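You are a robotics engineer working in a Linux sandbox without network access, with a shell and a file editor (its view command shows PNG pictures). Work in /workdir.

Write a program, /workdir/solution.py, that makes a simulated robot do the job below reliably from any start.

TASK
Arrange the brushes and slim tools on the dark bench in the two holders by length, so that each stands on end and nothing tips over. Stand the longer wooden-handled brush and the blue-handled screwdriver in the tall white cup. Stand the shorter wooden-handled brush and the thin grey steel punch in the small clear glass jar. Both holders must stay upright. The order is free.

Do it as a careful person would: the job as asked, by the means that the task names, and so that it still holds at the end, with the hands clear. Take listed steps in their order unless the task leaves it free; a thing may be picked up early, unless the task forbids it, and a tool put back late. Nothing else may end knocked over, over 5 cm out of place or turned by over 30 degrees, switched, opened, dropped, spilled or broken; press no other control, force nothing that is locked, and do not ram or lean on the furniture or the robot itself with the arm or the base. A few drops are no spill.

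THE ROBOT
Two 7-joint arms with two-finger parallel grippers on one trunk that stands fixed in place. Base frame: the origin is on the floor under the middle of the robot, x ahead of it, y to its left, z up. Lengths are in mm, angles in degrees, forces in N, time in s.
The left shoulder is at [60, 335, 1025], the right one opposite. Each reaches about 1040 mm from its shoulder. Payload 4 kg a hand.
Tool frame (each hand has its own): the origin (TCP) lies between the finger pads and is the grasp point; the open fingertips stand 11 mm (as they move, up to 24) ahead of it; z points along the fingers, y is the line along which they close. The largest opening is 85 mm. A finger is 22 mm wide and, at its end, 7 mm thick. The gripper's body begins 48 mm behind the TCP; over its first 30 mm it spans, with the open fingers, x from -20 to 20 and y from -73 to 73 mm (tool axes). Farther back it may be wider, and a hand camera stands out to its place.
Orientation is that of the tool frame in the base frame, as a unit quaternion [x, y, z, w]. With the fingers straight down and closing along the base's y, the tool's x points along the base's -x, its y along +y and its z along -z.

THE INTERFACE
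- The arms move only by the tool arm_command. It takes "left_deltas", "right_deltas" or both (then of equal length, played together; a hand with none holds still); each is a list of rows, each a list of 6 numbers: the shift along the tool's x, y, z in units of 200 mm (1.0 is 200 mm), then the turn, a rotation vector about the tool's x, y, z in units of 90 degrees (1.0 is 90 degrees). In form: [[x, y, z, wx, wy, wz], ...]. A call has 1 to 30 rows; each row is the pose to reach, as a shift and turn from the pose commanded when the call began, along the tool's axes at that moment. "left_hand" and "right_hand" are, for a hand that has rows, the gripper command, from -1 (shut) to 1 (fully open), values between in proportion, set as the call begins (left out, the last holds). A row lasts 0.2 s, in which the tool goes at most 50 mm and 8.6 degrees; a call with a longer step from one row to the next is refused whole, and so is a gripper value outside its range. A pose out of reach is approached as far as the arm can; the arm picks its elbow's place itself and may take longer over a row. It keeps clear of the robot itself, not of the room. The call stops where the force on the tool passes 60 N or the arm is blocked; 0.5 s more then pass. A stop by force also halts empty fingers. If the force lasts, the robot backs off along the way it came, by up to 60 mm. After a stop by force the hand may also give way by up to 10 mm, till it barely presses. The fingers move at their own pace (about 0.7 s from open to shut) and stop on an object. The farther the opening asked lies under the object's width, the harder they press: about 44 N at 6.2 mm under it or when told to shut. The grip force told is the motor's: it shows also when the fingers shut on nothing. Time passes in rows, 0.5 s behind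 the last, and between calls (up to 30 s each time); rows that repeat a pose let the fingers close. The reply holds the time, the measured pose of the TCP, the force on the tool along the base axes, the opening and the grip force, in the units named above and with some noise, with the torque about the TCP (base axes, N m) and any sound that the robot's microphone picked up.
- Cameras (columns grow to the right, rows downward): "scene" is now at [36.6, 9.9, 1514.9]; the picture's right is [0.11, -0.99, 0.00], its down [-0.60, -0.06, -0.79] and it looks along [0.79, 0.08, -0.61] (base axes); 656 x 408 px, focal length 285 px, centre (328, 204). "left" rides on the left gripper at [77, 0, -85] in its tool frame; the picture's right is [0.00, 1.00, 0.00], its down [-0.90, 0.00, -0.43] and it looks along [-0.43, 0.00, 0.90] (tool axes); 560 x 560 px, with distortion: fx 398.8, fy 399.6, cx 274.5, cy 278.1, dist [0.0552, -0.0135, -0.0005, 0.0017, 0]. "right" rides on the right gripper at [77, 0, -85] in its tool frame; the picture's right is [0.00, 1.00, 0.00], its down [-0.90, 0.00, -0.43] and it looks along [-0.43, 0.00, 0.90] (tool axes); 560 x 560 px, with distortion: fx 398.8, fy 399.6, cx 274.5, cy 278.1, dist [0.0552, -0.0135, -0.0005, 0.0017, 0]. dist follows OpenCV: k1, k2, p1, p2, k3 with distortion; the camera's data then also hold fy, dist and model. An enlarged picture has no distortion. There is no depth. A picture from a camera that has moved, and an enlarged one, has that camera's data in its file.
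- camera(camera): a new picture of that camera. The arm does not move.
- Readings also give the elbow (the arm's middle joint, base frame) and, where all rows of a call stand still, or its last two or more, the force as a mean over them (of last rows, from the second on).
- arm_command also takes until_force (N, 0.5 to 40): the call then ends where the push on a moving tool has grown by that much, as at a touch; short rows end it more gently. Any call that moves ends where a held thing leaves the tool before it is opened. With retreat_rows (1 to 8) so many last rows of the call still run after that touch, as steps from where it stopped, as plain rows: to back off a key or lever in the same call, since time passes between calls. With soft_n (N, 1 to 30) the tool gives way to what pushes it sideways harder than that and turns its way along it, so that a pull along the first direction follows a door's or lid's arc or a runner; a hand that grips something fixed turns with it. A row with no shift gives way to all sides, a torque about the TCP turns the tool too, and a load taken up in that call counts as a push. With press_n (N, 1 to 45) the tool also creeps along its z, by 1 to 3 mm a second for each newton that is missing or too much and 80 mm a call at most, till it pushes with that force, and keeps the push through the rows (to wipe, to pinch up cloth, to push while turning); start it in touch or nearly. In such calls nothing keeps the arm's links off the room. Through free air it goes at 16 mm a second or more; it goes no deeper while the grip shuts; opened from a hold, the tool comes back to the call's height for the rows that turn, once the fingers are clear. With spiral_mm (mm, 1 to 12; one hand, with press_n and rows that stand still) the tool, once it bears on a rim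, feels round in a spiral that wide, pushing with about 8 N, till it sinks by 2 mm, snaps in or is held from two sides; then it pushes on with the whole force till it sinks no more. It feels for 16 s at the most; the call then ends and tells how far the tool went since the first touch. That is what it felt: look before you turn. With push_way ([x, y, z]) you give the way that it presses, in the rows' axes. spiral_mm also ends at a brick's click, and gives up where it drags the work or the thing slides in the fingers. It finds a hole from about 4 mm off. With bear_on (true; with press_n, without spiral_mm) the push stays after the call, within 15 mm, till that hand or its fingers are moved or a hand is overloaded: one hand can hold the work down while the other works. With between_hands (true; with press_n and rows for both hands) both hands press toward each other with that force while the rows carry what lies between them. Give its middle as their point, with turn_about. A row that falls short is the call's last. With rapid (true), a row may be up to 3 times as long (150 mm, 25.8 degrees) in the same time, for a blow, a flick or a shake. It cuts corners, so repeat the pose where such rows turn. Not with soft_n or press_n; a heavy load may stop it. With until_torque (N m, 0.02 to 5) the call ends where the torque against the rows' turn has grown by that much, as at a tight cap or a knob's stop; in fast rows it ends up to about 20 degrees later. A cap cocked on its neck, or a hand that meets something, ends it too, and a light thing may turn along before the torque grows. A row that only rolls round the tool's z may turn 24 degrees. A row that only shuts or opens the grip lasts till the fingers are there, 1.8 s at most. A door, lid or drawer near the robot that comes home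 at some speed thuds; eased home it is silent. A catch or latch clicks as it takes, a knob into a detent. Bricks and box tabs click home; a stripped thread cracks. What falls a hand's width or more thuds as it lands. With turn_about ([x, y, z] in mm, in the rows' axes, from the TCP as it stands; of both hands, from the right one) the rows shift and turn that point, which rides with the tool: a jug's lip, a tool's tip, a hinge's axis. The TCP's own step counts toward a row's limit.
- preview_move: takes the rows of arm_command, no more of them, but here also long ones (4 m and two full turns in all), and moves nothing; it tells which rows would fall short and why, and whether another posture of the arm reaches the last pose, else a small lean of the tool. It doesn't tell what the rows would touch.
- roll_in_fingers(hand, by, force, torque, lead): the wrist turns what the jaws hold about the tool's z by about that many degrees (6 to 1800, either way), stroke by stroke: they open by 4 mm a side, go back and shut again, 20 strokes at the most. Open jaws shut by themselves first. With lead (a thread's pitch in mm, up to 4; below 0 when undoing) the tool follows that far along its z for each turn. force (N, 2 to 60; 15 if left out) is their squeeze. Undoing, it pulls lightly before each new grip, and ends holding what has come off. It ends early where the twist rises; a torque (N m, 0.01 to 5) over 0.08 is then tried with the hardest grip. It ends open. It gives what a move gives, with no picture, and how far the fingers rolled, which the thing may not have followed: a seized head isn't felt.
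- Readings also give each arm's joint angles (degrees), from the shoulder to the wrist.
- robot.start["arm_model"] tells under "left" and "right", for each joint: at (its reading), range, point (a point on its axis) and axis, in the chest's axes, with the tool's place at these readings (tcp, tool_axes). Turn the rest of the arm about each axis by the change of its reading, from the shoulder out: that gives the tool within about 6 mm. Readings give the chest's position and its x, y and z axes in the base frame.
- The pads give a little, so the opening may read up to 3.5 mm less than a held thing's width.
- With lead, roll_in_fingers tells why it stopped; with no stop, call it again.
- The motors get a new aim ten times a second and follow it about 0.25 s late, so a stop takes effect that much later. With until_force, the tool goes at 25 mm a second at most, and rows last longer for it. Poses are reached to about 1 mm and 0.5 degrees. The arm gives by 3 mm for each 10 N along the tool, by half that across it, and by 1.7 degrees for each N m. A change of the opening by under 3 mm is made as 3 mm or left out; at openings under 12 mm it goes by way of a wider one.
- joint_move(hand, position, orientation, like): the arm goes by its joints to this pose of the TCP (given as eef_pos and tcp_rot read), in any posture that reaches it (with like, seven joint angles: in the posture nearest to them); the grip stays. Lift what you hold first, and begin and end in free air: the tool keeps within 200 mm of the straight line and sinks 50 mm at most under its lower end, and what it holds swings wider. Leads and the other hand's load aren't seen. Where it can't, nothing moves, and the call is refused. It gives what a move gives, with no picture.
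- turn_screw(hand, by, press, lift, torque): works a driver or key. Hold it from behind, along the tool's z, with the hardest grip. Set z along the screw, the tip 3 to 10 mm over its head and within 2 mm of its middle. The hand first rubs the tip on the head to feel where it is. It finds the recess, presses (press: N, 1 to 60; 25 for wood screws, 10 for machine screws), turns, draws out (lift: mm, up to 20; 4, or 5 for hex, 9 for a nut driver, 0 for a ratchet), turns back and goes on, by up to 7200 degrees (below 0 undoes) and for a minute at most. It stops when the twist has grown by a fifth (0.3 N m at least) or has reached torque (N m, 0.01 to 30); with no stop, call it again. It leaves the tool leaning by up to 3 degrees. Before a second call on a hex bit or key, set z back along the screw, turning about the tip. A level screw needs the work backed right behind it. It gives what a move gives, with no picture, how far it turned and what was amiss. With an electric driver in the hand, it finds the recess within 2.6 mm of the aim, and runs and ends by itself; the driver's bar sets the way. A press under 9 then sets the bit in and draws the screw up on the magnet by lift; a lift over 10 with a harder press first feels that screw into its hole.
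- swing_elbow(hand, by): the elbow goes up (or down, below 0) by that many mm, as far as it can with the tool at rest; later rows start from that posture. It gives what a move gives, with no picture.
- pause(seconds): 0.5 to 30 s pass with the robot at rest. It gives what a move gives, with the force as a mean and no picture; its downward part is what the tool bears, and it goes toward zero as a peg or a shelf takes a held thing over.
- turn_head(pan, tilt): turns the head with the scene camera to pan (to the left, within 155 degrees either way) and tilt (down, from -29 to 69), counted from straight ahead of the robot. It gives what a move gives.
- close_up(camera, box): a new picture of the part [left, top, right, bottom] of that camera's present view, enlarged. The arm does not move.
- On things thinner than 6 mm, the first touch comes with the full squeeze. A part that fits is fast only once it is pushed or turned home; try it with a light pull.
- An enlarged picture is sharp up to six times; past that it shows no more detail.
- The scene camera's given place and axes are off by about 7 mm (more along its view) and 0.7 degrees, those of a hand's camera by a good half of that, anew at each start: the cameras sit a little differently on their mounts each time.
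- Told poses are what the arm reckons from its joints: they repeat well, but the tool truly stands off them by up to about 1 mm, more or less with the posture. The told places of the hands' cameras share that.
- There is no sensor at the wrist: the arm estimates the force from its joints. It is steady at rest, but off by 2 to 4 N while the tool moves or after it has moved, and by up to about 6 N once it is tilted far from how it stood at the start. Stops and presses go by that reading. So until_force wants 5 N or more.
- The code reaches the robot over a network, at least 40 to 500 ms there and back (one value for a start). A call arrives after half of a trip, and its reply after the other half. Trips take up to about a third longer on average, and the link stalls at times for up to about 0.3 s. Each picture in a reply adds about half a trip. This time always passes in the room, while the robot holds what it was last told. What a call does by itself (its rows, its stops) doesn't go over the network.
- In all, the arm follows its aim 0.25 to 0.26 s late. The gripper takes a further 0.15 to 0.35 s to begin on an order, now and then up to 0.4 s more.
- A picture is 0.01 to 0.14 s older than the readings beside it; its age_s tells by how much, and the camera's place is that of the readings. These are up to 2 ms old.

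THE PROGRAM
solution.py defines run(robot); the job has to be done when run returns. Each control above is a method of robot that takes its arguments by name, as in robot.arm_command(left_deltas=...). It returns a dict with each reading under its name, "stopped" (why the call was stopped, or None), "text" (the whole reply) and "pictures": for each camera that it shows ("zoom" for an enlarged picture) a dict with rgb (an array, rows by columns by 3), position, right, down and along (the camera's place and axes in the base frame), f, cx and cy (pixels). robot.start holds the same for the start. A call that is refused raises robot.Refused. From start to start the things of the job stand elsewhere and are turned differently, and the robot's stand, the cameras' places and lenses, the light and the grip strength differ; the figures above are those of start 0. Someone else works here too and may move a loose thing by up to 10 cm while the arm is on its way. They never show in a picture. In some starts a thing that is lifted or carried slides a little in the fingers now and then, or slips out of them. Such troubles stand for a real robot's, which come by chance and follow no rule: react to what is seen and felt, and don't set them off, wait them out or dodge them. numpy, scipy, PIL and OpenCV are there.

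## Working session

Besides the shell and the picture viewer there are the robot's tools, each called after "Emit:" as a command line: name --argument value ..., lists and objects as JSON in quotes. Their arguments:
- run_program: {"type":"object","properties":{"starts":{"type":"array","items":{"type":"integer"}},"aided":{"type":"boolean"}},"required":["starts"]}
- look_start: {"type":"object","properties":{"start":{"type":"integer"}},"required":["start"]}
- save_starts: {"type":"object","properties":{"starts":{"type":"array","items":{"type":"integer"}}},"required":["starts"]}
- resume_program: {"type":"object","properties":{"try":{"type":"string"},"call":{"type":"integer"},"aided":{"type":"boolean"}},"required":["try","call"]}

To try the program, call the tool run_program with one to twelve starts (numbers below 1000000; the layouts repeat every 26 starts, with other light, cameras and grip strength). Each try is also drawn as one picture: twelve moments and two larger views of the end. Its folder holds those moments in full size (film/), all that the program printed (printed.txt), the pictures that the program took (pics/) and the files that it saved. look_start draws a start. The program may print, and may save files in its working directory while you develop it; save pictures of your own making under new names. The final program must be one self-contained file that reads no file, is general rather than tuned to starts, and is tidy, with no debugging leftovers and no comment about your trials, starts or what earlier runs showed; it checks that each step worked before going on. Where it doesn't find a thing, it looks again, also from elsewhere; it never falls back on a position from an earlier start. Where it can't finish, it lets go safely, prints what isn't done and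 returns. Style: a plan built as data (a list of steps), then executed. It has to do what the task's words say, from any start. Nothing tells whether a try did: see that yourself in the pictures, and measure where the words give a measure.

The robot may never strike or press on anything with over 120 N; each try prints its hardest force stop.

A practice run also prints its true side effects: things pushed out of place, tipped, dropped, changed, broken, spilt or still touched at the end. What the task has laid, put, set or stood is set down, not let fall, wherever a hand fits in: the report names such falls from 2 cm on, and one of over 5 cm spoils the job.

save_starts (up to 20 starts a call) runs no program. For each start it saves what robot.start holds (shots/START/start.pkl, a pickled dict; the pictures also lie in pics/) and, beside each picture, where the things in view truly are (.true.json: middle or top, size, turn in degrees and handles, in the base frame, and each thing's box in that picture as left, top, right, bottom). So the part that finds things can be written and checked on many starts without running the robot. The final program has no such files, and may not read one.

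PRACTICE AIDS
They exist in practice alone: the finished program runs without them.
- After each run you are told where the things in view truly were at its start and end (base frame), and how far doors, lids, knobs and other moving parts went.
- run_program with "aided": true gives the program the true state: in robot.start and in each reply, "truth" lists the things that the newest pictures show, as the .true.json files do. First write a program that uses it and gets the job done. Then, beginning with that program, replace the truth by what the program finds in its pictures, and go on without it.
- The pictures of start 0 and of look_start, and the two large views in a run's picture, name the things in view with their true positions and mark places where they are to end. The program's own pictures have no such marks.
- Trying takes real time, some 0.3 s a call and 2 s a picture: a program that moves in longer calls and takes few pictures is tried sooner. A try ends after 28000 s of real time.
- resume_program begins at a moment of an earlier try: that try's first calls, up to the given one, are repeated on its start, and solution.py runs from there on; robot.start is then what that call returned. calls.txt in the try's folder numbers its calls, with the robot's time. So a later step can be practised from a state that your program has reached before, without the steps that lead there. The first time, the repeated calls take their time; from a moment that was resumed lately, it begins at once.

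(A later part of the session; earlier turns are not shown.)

View /workdir/runs/035_start41/film.png

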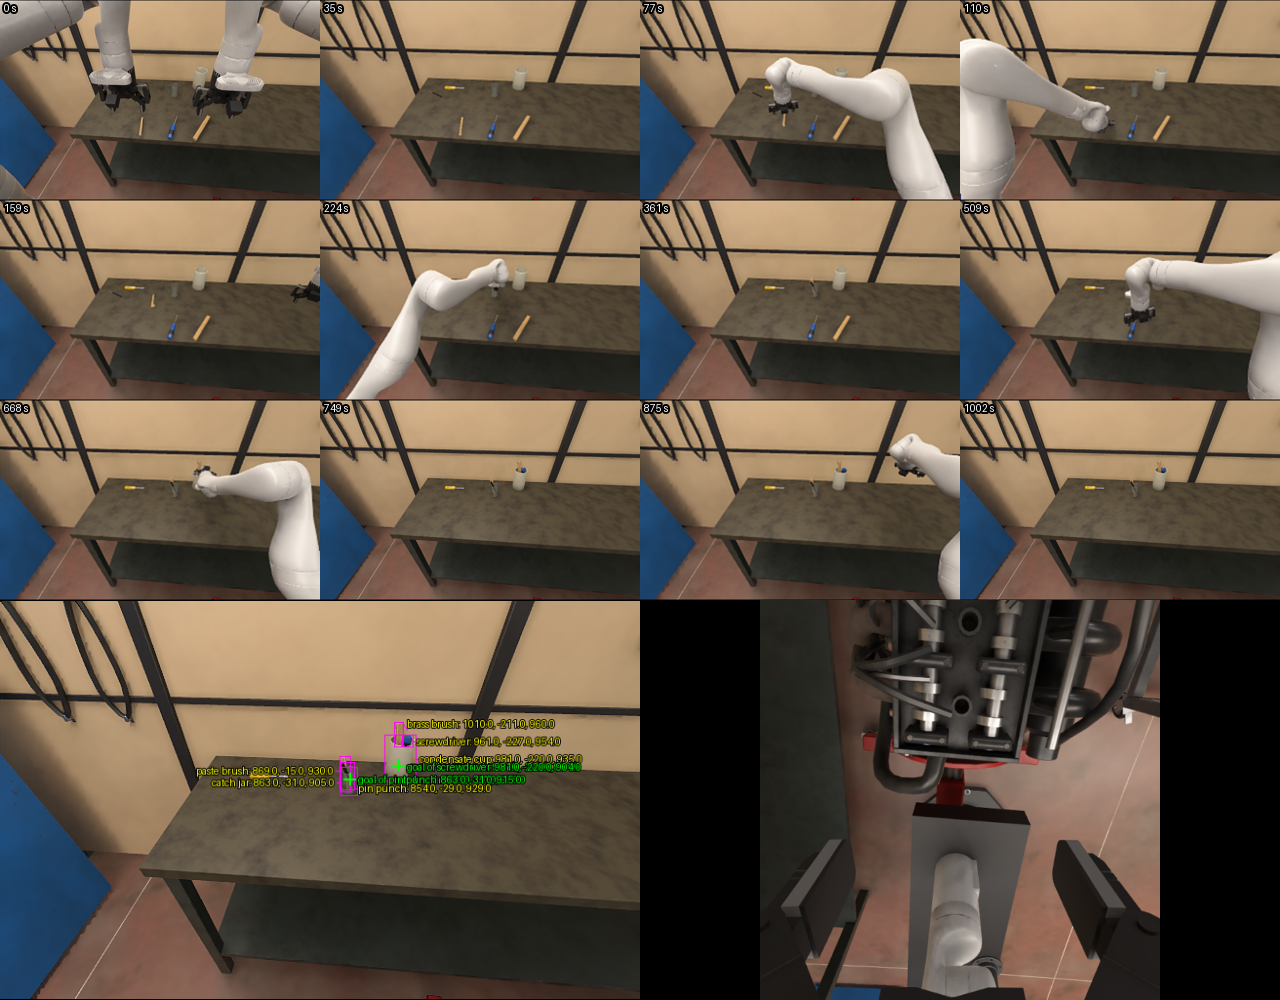

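View /workdir/v/a.png

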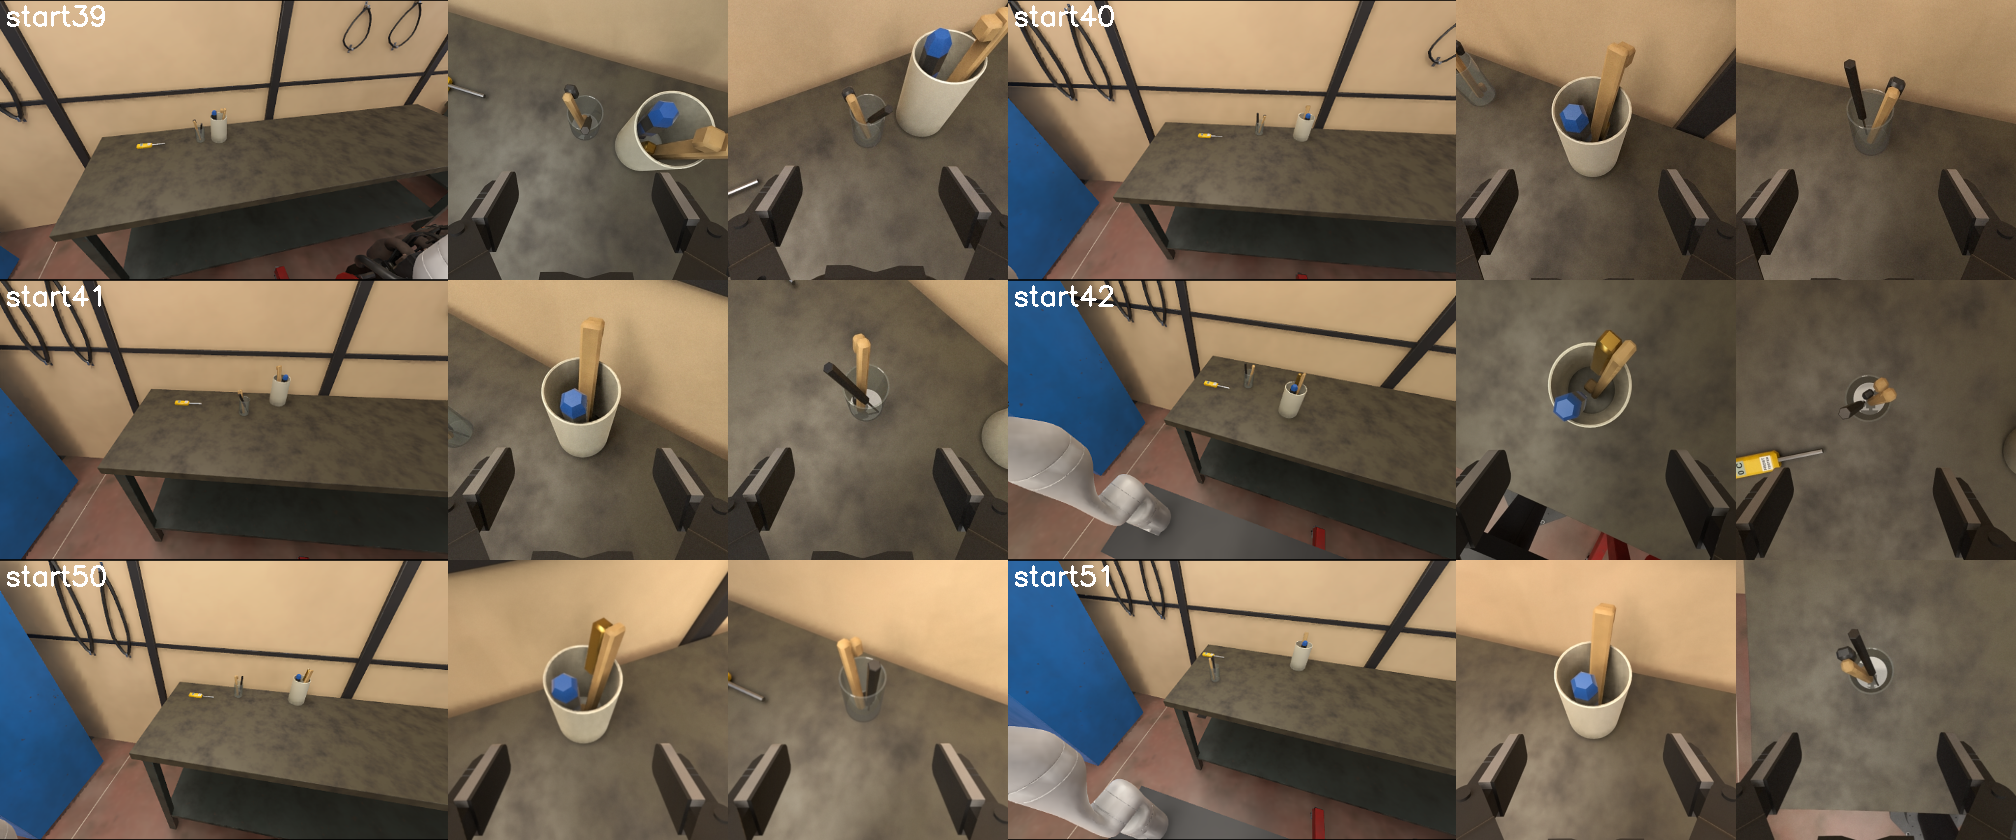

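```bash
cd /workdir; cat dev/p5_run.py
```

```text
# ---------------------------------------------------------------- moving

PARKED = np.array([[swing, 6, 0, 76, 0, 98, 0] for swing in (-85.0, -65.0, -45.0, -25.0)])  # an arm out to its side


class Arm:
    """One arm: its latest readings, what it holds, and checked moves."""

    def __init__(self, robot, hand, world):
        self.robot, self.hand, self.world = robot, hand, world
        self.load, self.trail = None, []
        self.read(robot.start)

    def read(self, reply, aim=None):
        self.pose = pose(Rotation.from_quat(reply[f"{self.hand}_tcp_rot"]).as_matrix(), reply[f"{self.hand}_eef_pos"])
        self.aim = aim if aim is not None and not reply["stopped"] and apart(self.pose, aim) < 10 else self.pose
        self.joints = np.array(reply[f"{self.hand}_joint angles"])
        self.width = reply[f"{self.hand}_width"]
        self.world.limbs[self.hand] = SHOULDER[self.hand], *forward(self.hand, self.joints)[1:], self.pose[:3, 3]
        if self.load and self.load.rod in SIX_SIDED:
            self.load = self.load.as_wide_as(self.width)
        if self.load and self.width < 0.5 * self.load.width:
            load, self.load = self.load, None
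            self.world.let_go(load, self.pose, VAGUE)
            raise Upset(f"the {load.rod.name} slipped out of the fingers")
        return reply["stopped"]

    def command(self, aim, rows, **options):
        return self.read(self.robot.arm_command(**{f"{self.hand}_deltas": rows}, **options), aim)

    def set_opening(self, opening):
        if abs(opening - self.width) > 1:
            order = float(np.clip(2 * opening / FULL_OPENING - 1, -1, 1))
            self.command(self.aim, [[0.0] * 6] * 3, **{f"{self.hand}_hand": order})

    def grasp(self, load):
        """Shut the fingers and check by their opening that they hold this load."""
        opening = self.width
        self.set_opening(0)
        load = load.as_wide_as(self.width)
        if not load.width - 3.5 < self.width < load.width + 2:
            self.set_opening(opening)
            self.world.doubt[load.rod.name] = VAGUE
            raise Trouble(f"the fingers missed the {load.rod.name}")
        self.load = load
        del self.world.places[load.rod.name], self.world.doubt[load.rod.name]

    def release(self, extra, way_out):
        """Open the fingers by a little and take them away."""
        load, self.load, self.trail = self.load, None, [way_out]
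        self.world.let_go(load, self.pose, LOOSE)
        self.set_opening(load.width + extra)
        self.line(way_out, 8)

    def move(self, target, step=25.0, touch=None):
        """Go straight to a pose, by this many mm a row; with touch, stop at that force. Tells if it was stopped."""
        for _ in range(8):
            shift, spin = gap(self.aim, target)
            count = int(max(np.linalg.norm(shift) / step, np.linalg.norm(spin) / min(5.0, step))) + 1
            shares = np.minimum(np.arange(1, count + 2) / count, 1)[:30, None]
            rows = np.hstack([shares * shift / 200, shares * spin / 90]).tolist()
            guard = {"until_force": touch} if touch else {}
            aim = between(self.aim, target, count + 1)[min(count, 30)]
            stopped = self.command(aim, rows, **guard)
            if stopped or count <= 30:
                return stopped
        return None

    def line(self, target, step=25.0, touch=None):
        """Go straight to a pose that has to be reached."""
        for _ in range(2):
            stopped = self.move(target, step, touch)
            if stopped:
                raise Upset(f"the {self.hand} hand was stopped: {stopped}")
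            if apart(self.pose, target) < 3:
                self.trail.append(target)
                return
        raise Trouble(f"the {self.hand} hand fell short of its aim")

    def touch_down(self, target):
        """Lower the load till it bears, which has to happen about at this pose."""
        touched = self.move(shifted(target, 5 * UP), 3, touch=8) or self.move(shifted(target, -16 * UP), 0.8, touch=5)
        if not touched or self.pose[2, 3] > target[2, 3] + 12:
            raise Upset(f"the {self.load.rod.name} did not come to rest at the expected height")

    def withdraw(self):
        """Go back up the way that the hand has come down."""
        while self.trail:
            T = self.trail[-1]
            if T[2, 3] > self.pose[2, 3] - 3 and apart(self.pose, T) > 3:
                self.move(T, 8)
            self.trail.pop()

    def hop(self, joints, T=None, splits=3):
        """One move by the joints; if the robot refuses it, go in halves, and in the end straight. Tells if stopped."""
        T = forward(self.hand, joints)[0] if T is None else T
        try:
            reply = self.robot.joint_move(hand=self.hand, position=T[:3, 3].tolist(), like=joints.tolist(),
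                                          orientation=Rotation.from_matrix(T[:3, :3]).as_quat().tolist())
        except self.robot.Refused:
            if not splits:
                return self.move(T, 15)
            return self.hop((self.joints + joints) / 2, None, splits - 1) or self.hop(joints, T, splits - 1)
        return self.read(reply, T)

    def travel(self, target, joints):
        """Go by the joints, clear of all things, to a pose in the given posture."""
        if apart(self.pose, target) < 1.5:
            return
        problem = self.hand, self.joints, joints, self.width, self.load, self.world
        corners = next(filter(None, (route(*problem, *width) for width in WIDTHS)), None)
        if not corners:
            raise Trouble(f"there is no free way for the {self.hand} arm")
        stations, last, self.trail = [], self.joints, []
        for corner in corners:
            count = int(np.max(np.abs(corner - last) / [35, 25, 50, 30, 50, 40, 70])) + 1
            stations += list(np.linspace(last, corner, count + 1)[1:])
            last = corner
        for station in stations:
            stopped = self.hop(station, target if station is stations[-1] else None)
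            if stopped:
                self.trail = [shifted(self.pose, 60 * UP)]
                raise Upset(f"the {self.hand} arm was stopped: {stopped}")
        if apart(self.pose, target) > 8:
            raise Trouble(f"the {self.hand} arm did not arrive")
        self.trail = [target]

    def park(self):
        joints = PARKED[np.argmax(arm_room(self.hand, PARKED, hand_beads(FULL_OPENING), self.world).min(-1) > 40)]
        T = forward(self.hand, joints)[0]
        if apart(self.pose, T) > 30:
            self.travel(T, joints)


# ---------------------------------------------------------------- the job

PATIENCE = 8  # setbacks with one thing after which it is given up


@dataclass
class Step:
    action: str
    things: tuple = ()

    def __str__(self):
        return " ".join([self.action, *(f"'{thing.name}'" for thing in self.things)])


class Job:
    """Builds the list of steps that remain to be done, and carries them out."""

    def __init__(self, robot):
        self.world = World()
        self.arms = {hand: Arm(robot, hand, self.world) for hand in HANDS}
        self.eyes = Eyes(robot, self.world, self.arms.values())
        self.mishaps = (Trouble, robot.Refused, ValueError, cv2.error)
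        self.setbacks = Counter()                         # by the name of the thing
        self.tried = {name: Counter() for name in RODS}   # kinds of grip
        self.costs = {}                                   # of the styles of grip for the rod last fetched
        self.chances = 0                                  # insertions that may still be tried with the present grip
        self.doubted = None                               # the place at which a holder last seemed to be missing
        self.sights, self.shunned = {}, {}                # lines of sight to each thing: the latest, and those in vain

    def plan(self):
        def postponement(task):
            return sum(self.setbacks[rod.name] for rod, holder in TASKS if holder is task[1]) // 3

        arm = self.carrier()
        tasks = sorted((task for task in TASKS if task[0].name not in self.world.inside), key=postponement)
        tasks = [task for task in tasks if all(self.setbacks[thing.name] < PATIENCE for thing in task)]
        steps = [Step("withdraw")] if self.world.places else [Step("survey")]
        if arm:
            task = next((task for task in tasks if task[0] is arm.load.rod), None)
            if task and self.chances:
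                steps += [Step("insert", task), Step("confirm", task[1:])]
                tasks = [other for other in tasks if other is not task]
            else:
                steps += [Step("lay", (arm.load.rod,))]
        holders = [(holder,) for holder in HOLDERS.values() if self.setbacks[holder.name] < PATIENCE]
        steps += [Step("locate", holder) for holder in holders]
        for task in tasks:
            steps += [Step("locate", task[:1]), Step("fetch", task), Step("insert", task), Step("confirm", task[1:])]
        return steps + [Step("confirm", holder) for holder in holders] + [Step("park")]

    def execute(self):
        """Carry out the plan; after a step that did not work, plan again from the state that it left."""
        steps = self.plan()
        while steps and self.setbacks.total() < 5 * PATIENCE:
            step = steps.pop(0)
            try:
                getattr(self, step.action)(*step.things)
            except self.mishaps as trouble:
                print(f"{step}: {trouble}")
                self.setbacks[step.things[0].name if step.things else step.action] += getattr(trouble, "weight", 1)
                if isinstance(trouble, Upset):
                    self.world.loosen(*HOLDERS, *self.world.inside)
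                steps = self.plan()

    def carrier(self):
        return next((arm for arm in self.arms.values() if arm.load), None)

    def withdraw(self):
        for arm in self.arms.values():
            arm.withdraw()

    def park(self, but=None):
        for arm in self.arms.values():
            if arm is not but:
                arm.park()

    def survey(self, wanted=None):
        self.park()
        return self.eyes.survey(wanted)

    def visit(self, target, size, stances, used, near=None):
        """Bring a hand's camera to a view of a target that is not among those used. Gives the arm, if any can."""
        arms = [self.carrier()] if self.carrier() else self.arms.values()
        looks = [(cost, T, joints, arm, ray) for arm in arms for cost, T, joints, ray in
                 plan_looks(arm.hand, target, size, self.world, arm.joints if near is None else near, arm.load, stances)
                 if all(np.linalg.norm(ray - other) > 110 for other in used)]
        if not looks:
            return None
        _, T, joints, arm, ray = min(looks, key=lambda look: look[0])
        used.append(ray)
        self.park(but=arm)
        arm.travel(T, joints)
        if not arm.load:
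            arm.set_opening(FULL_OPENING)
        return arm

    def look_at(self, thing, stances=FROM_ABOVE, near=None):
        """Look at a thing's place till it and what stands in it are seen from near. Tells if the thing was."""
        world, seen = self.world, False
        used = self.sights[thing.name] = self.shunned.pop(thing.name, [])
        height, size = (thing.height, thing.radius) if thing.name in HOLDERS else (0, 40)
        for _ in range(3 if thing.name in world.places else 0):
            arm = self.visit(lifted(world.places[thing.name][:2, 3], BENCH + height), size, stances, used, near)
            seen |= bool(arm) and self.eyes.look(arm, thing) and world.is_sharp(thing.name)
            if not arm or (seen and world.is_sharp(*world.contents(thing.name))):
                break
        return seen

    def search(self, thing):
        """Look for a thing where it was, then with the head camera, then from the hands all over the bench."""
        if self.look_at(thing) or (self.survey(thing) and self.look_at(thing)):
            return True
        spots, last = self.world.bench.spots(320, 130), self.world.places.get(thing.name, self.world.places.get(CUP.name))
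        for spot in spots if last is None else sorted(spots, key=lambda spot: np.linalg.norm(spot - last[:2, 3])):
            arm = self.visit(lifted(spot, BENCH), 40, FROM_AFAR, [])
            if arm and self.eyes.look(arm, thing, anywhere=True) and self.look_at(thing):
                return True
        return False

    def locate(self, thing):
        """Make sure of a thing's place, and of what stands in it."""
        world = self.world
        if world.is_sharp(thing.name, *world.contents(thing.name)):
            return
        if not self.search(thing):
            raise Lost(f"the {thing.name} is not to be found")
        for name in world.contents(thing.name):
            if not world.is_sharp(name) and self.search(RODS[name]):
                raise Trouble(f"the {name} is not in the {thing.name}")

    def confirm(self, holder):
        """See afresh that a holder stands upright with all that was put into it."""
        self.world.loosen(*self.world.contents(holder.name))
        self.locate(holder)

    def fetch(self, rod, holder):
        """Take a thing so that it can be stood in the holder; if it lies badly for that, first lay it elsewhere."""
        for _ in range(3):
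            lying, tried = self.world.places[rod.name], self.tried[rod.name]
            problem = rod, lying, holder, self.world
            costs = insertion_costs(*problem, TILTS) or insertion_costs(*problem, FLAT_TILTS)
            self.costs = {style: cost + 0.6 * tried[style.kind()] for style, cost in costs.items()}
            grip = plan_direct(rod, lying, self.costs, self.world) or plan_relay(rod, lying, self.costs, self.world, tried)
            if not grip:
                break
            self.take(grip)
            if grip.style.hold is None:
                self.chances = 3
                return
            self.lay(rod)
            self.locate(rod)
        self.world.loosen(rod.name, holder.name, *self.world.contents(holder.name))
        self.shunned = {name: self.sights.get(name, []) for name in (rod.name, holder.name)}
        raise Trouble(f"no grip on the {rod.name} serves to stand it in the {holder.name}")

    def aim_anew(self, arm, grip):
        world, rod = self.world, grip.load.rod
        pointing = world.places[rod.name][:3, 0]
        if not self.eyes.look(arm, rod):
            world.doubt[rod.name] = VAGUE
            raise Trouble(f"the {rod.name} is not where it was")
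        if len(rod.feet) > 1 and world.places[rod.name][:3, 0] @ pointing < 0:  # from near, a brush's ends look alike
            world.places[rod.name] = world.places[rod.name] @ pose(turn(UP, 180))
        better = plan_grip(rod, world.places[rod.name], grip.style, world, arm.joints)
        if not better or apart(better.at, grip.at) > 25:
            world.loosen(rod.name)
            raise Trouble(f"the {rod.name} does not lie as the grip was planned")
        return better

    def take(self, grip):
        rod, arm, self.chances = grip.load.rod, self.arms[grip.style.hand], 0
        self.tried[rod.name][grip.style.kind()] += 1
        self.park(but=arm)
        arm.travel(grip.high, grip.joints)
        arm.set_opening(FULL_OPENING)
        grip = self.aim_anew(arm, grip)
        arm.set_opening(grip.opening)
        for _ in range(3):
            arm.line(grip.near)
            grip = self.aim_anew(arm, grip)
            if apart(arm.pose, grip.near) < 4:
                break
        arm.line(shifted(grip.at, 6 * UP), 5, touch=9)
        if rod is PUNCH:  # so thin that the fingertips have to feel for the bench
            arm.move(shifted(grip.at, -8 * UP), 0.7, touch=5)
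        else:
            arm.move(grip.at, 2, touch=9)
        arm.grasp(grip.load)
        arm.line(grip.near, 10)
        arm.line(plan_lift(arm.hand, arm.joints, arm.load, grip, self.world))
        self.eyes.through(arm)

    def lay(self, rod):
        arm = self.carrier()
        laying = plan_laying(arm.hand, arm.load, self.world, self.costs, arm.pose @ arm.load.grip)
        if not laying:
            raise Trouble(f"there is no room to lay the {rod.name} down")
        arm.travel(laying.high, laying.joints)
        arm.line(shifted(laying.at, 20 * UP), 5, touch=9)
        arm.touch_down(laying.at)
        arm.release(16, laying.high)

    def way_in(self, arm, holder):
        way = plan_insertion(arm.hand, arm.load, holder, self.world, arm.joints)
        if not way:
            self.chances = 0
            raise Trouble(f"the {arm.load.rod.name} cannot be stood in the {holder.name} from this grip")
        return way

    def check_holder(self, view, holder):
        """Stop if the holder seems to be gone, unless a fresh look has already cleared that doubt."""
        place = self.world.places[holder.name]
        if (self.doubted is None or apart(self.doubted, place) > 5) and not self.eyes.may_be_there(view, holder):
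            self.doubted = place
            raise Trouble(f"the {holder.name} seems to have moved")

    def hover(self, arm, holder):
        """Bring the load's foot over its spot in the holder; if it slides in the fingers meanwhile, aim anew."""
        for _ in range(4):
            way, foot = self.way_in(arm, holder), arm.load.foot_point()
            arm.travel(way.approach, way.joints)
            self.check_holder(self.eyes.through(arm), holder)
            if np.linalg.norm(arm.load.foot_point() - foot) < 3:
                arm.line(way.hover, 15)
                self.eyes.through(arm)
                if np.linalg.norm(arm.load.foot_point() - foot) < 4:
                    return way
                arm.line(way.approach, 15)
        raise Trouble(f"the {arm.load.rod.name} does not keep still in the fingers")

    def insert(self, rod, holder):
        arm, self.chances = self.carrier(), self.chances - 1
        if not self.look_at(holder, PAST_A_LOAD, self.way_in(arm, holder).joints):
            self.world.doubt[holder.name], self.chances = VAGUE, 0
            raise Trouble(f"the {holder.name} is not where it was")
        way = self.hover(arm, holder)
        arm.line(between(way.hover, way.deep, 3)[1], 4, touch=8)
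        self.check_holder(self.eyes.through(arm, follow=False), holder)
        arm.line(way.deep, 4, touch=8)
        arm.touch_down(way.rest)
        arm.release(10, way.away)
        self.doubted = None

    def give_up_load(self):
        """Lower what a hand still holds till it bears, and let go of it there."""
        arm = self.carrier()
        if arm:
            above = arm.pose
            if arm.move(shifted(above, (BENCH - above[2, 3]) * UP), 4, touch=6):
                arm.release(16, above)

    def report(self):
        world = self.world
        open_points = [f"the {rod.name} was not seen to stand in the {holder.name}" for rod, holder in TASKS
                       if world.inside.get(rod.name) != holder.name or not world.is_sharp(rod.name, holder.name)]
        print("Not done: " + "; ".join(open_points) if open_points else "Done: all four stand in their holders.")


def run(robot):
    job = Job(robot)
    try:
        job.execute()
        job.give_up_load()
    except job.mishaps as trouble:
        print(trouble)
    job.report()
```

```bash
cd /workdir; cat dev/p35_eyes.py; ls runs/035_start41/pics | grep png | tail -70 | tr '\n' ' '
```

```text
# ---------------------------------------------------------------- seeing

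class Bench:
    """The bench top: the evenly coloured patch round the middle of the head camera's picture."""
    CELL, CORNER, CELLS = 8.0, np.array([0.0, -1200.0]), (200, 300)

    def __init__(self, view):
        points = self.CORNER + self.CELL * np.moveaxis(np.indices(self.CELLS), 0, -1)
        pixels = view.project(lifted(points, BENCH))
        colours = view.sample(cv2.medianBlur(view.colours, 3), pixels)
        central = np.all(np.abs(pixels - view.centre) < [60, 25], -1)
        even = np.all(np.abs(colours - np.median(colours[central], 0)) < [0.4, 0.06, 0.09], -1)
        even = cv2.morphologyEx(even.astype(np.uint8), cv2.MORPH_OPEN, np.ones((7, 7)))
        patches = cv2.connectedComponents(cv2.dilate(even, np.ones((17, 17))))[1]
        patch = (even > 0) & (patches == np.argmax(np.bincount(patches[central], even[central], 1)))
        self.bare = self.CELL * cv2.distanceTransform(patch.astype(np.uint8), cv2.DIST_L2, 3)
        middle, size, angle = cv2.minAreaRect(points[patch].astype(np.float32))
        self.middle, self.half = np.array(middle), np.sort(size) / 2
        self.axes = heading(angle + 90.0 * np.argsort(size))[:, :2]
        self.axes *= np.sign(self.axes[0] @ self.middle)

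    def is_likely(self):
        return 200 < self.half[0] < 450

    def inset(self, points):
        """How far points lie within the edges."""
        return (self.half - np.abs((points[..., :2] - self.middle) @ self.axes.T)).min(-1)

    def to_wall(self, points):
        return self.half[0] + 50 - (points[..., :2] - self.middle) @ self.axes[0]

    def is_bare(self, points):
        cells = np.clip((points[..., :2] - self.CORNER) / self.CELL, 0, np.subtract(self.CELLS, 1)).astype(int)
        return self.bare[cells[..., 0], cells[..., 1]] > 40

    def spots(self, step, inset):
        """Points (x, y) in reach of an arm, at most a step apart and this far within the edges."""
        lines = [np.linspace(-half, half, 2 + int(2 * half / step)) for half in self.half - inset]
        points = self.middle + np.stack(np.meshgrid(*lines), -1).reshape(-1, 2) @ self.axes
        return points[np.min([np.linalg.norm(points - s[:2], axis=1) for s in SHOULDER.values()], 0) < 1050]


class Eyes:
    """Takes pictures and enters what they show into the world."""
    TILE = np.array([240, 150])
    NEEDED = {CUP.name: 0.42, JAR.name: 0.28}  # quality of a match from near; for the other things it is 0.4
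    GLIMPSE = 0.28                             # quality from which a holder is taken to have gone elsewhere

    def __init__(self, robot, world, arms):
        self.robot, self.world, self.tool_in_camera, self.mounts = robot, world, {}, {}
        bench = Bench(View(robot.start["pictures"]["scene"]))
        world.bench = bench if bench.is_likely() else None
        for arm in arms:
            picture = robot.start["pictures"][arm.hand]
            self.tool_in_camera[arm.hand] = np.linalg.inv(camera_pose(picture)) @ arm.pose
            self.mounts[arm.hand] = match_mount(View(picture), arm.pose, arm.width)

    def picture(self, camera):
        return self.robot.camera(camera=camera)["pictures"][camera]

    def find_bench(self):
        """Measure the bench top, if need be with the head turned. Gives the picture that shows it."""
        for pan in (0, 25, -25, 0):
            picture = self.picture("scene")
            bench = Bench(View(picture))
            if bench.is_likely():
                self.world.bench = bench
                return picture
            self.robot.turn_head(pan=pan, tilt=45)
        raise Lost("the bench is not to be seen")

    def survey(self, wanted):
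        """Scan enlarged pictures of the whole bench from the head camera."""
        wide, spots = self.find_bench(), self.world.bench.spots(4, 0)
        pixels = View(wide).project(np.vstack([lifted(spots, BENCH), lifted(spots, CUP.top)]))
        last = np.array(wide["rgb"].shape[1::-1]) - self.TILE
        low, high = (np.clip(corner, 0, last).astype(int) for corner in (pixels.min(0), pixels.max(0) - self.TILE))
        corners = itertools.product(*(np.unique([*range(a, b, size), b]) for a, b, size in zip(low, high, self.TILE)))
        tiles = [self.robot.close_up(camera="scene", box=np.r_[corner, corner + self.TILE].tolist())["pictures"]["zoom"]
                 for corner in corners]
        return self.scan(View(mosaic(tiles)), spots, wanted, anywhere=True)

    def through(self, arm, follow=True):
        """A view from a hand with its fingers and load hidden; with follow, the load's place is measured first."""
        picture = self.picture(arm.hand)
        tool = camera_pose(picture) @ self.tool_in_camera[arm.hand]
        if self.mounts[arm.hand][0] < 0.5 and arm.width > FULL_OPENING - 5:
            again = match_mount(View(picture), tool, arm.width)
            self.mounts[arm.hand] = max(self.mounts[arm.hand], again, key=lambda fit: fit[0])
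        view = View(picture, tool[:3, :3] @ self.mounts[arm.hand][1])
        hide_fingers(view, tool, arm.width)
        if arm.load and follow:
            quality, grip = match_held(view, tool, arm.load)
            if quality < 0.35:
                raise Trouble(f"the {arm.load.rod.name} does not sit in the fingers as it should")
            arm.load = replace(arm.load, grip=grip)
        if arm.load:
            view.hide_thing(arm.load.rod, tool @ arm.load.grip, 2.5)
        return view

    def look(self, arm, wanted, anywhere=False):
        """Scan a picture from a hand. Tells whether the wanted thing is in it."""
        view, spots = self.through(arm), self.world.bench.spots(2, -30)
        rays = lifted(spots, BENCH) - view.origin
        distance = np.linalg.norm(rays, axis=1)
        spots = spots[(distance < 750) & (rays @ view.axes[2] > 0.7 * distance)]
        return self.scan(view, spots, wanted, anywhere, arm.load and arm.load.rod)

    def scan(self, view, spots, wanted, anywhere, held=None):
        """Match one thing after the other, each near its last place, and hide it from the matches that follow."""
        world, found = self.world, False
        for name, thing in THINGS.items():
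            if thing is held or (name in world.inside and thing is not wanted):
                continue
            last, area = world.places.get(name), spots
            if last is not None and not (anywhere and thing is wanted):
                area = spots[np.linalg.norm(spots - last[:2, 3], axis=1) < 170]
            if name in HOLDERS:
                quality, T = match_holder(view, thing, area)
            else:
                quality, T = match_lying(view, thing, area, last)
            sharp = T is not None and np.linalg.norm(T[:3, 3] - view.origin) < 560
            in_view = 0 if T is None else view.sees(apply(T, thing.corners)).mean()
            sure = quality > self.NEEDED.get(name, 0.4) * (1 if sharp else 0.75) + 0.15 * (1 - in_view)
            if sure and (thing is wanted or last is None or (sharp and in_view > 0.85)):
                world.put(name, T, SHARP if sharp else VAGUE)
                found |= thing is wanted
                if sharp and thing is wanted and name in HOLDERS:
                    self.see_contents(copy(view), thing)
            elif name in HOLDERS and sharp and quality > self.GLIMPSE and (last is None or apart(T, last) > VAGUE):
                world.put(name, T, VAGUE)
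            elif not sure:
                T = None if thing is wanted else last
            if T is not None:
                view.hide_thing(thing, T, 2)
                for rod in world.contents(name):
                    view.hide_thing(RODS[rod], world.places[rod], world.doubt[rod] + 3)
        return found

    def see_contents(self, view, holder):
        """Measure how the things stand in a holder, unless that is known."""
        world, T = self.world, self.world.places[holder.name]
        if holder is CUP:
            view.hide(view.covered(apply(T, holder.corners)) - view.covered(apply(T, holder.rim)))
        for name in world.contents(holder.name):
            if not world.is_sharp(name):
                quality, standing_pose = match_standing(view, RODS[name], holder, T[:3, 3], world.places[name])
                if quality > (0.25 if name == SCREWDRIVER.name else 0.35):
                    world.places[name], world.doubt[name] = standing_pose, SHARP
            if world.is_sharp(name):
                view.hide_thing(RODS[name], world.places[name], 1)

    def may_be_there(self, view, holder):
        """False if enough of the holder's place is in view and its outline is not."""
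        spots = grid(self.world.places[holder.name][:3, 3], 4, 1)
        points, directions, weights = holder_outline(view, holder, spots)
        matches = [view.match(0, points + rise * UP, directions, weights, 0.08) for rise in np.linspace(-2.4, 2.4, 7)]
        return np.average(view.sees(points), weights=weights) < 0.1 or np.max(matches) > 0.17
140_left.png 143_left.png 150_left.png 156_left.png 162_left.png 164_left.png 166_left.png 179_left.png 188_right.png 191_right.png 196_right.png 199_right.png 206_right.png 211_right.png 214_right.png 220_right.png 222_right.png 225_right.png 236_right.png 240_right.png 245_right.png 248_right.png 254_right.png 258_right.png 263_right.png 269_right.png 282_right.png 287_right.png 289_right.png 292_right.png 298_right.png 301_right.png 307_right.png 309_right.png 311_right.png 322_right.png 326_right.png 328_right.png 332_right.png 335_right.png 341_right.png 348_scene.png 349_zoom.png 350_zoom.png 351_zoom.png 352_zoom.png 353_zoom.png 354_zoom.png 358_right.png 361_right.png 364_right.png 367_right.png 375_left.png 378_left.png 385_right.png 390_right.png 392_right.png 396_right.png 399_right.png 402_right.png 410_left.png 416_right.png 423_left.png 426_left.png 432_right.png 438_left.png 444_right.png 447_right.png 450_right.png 453_right.png 
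```

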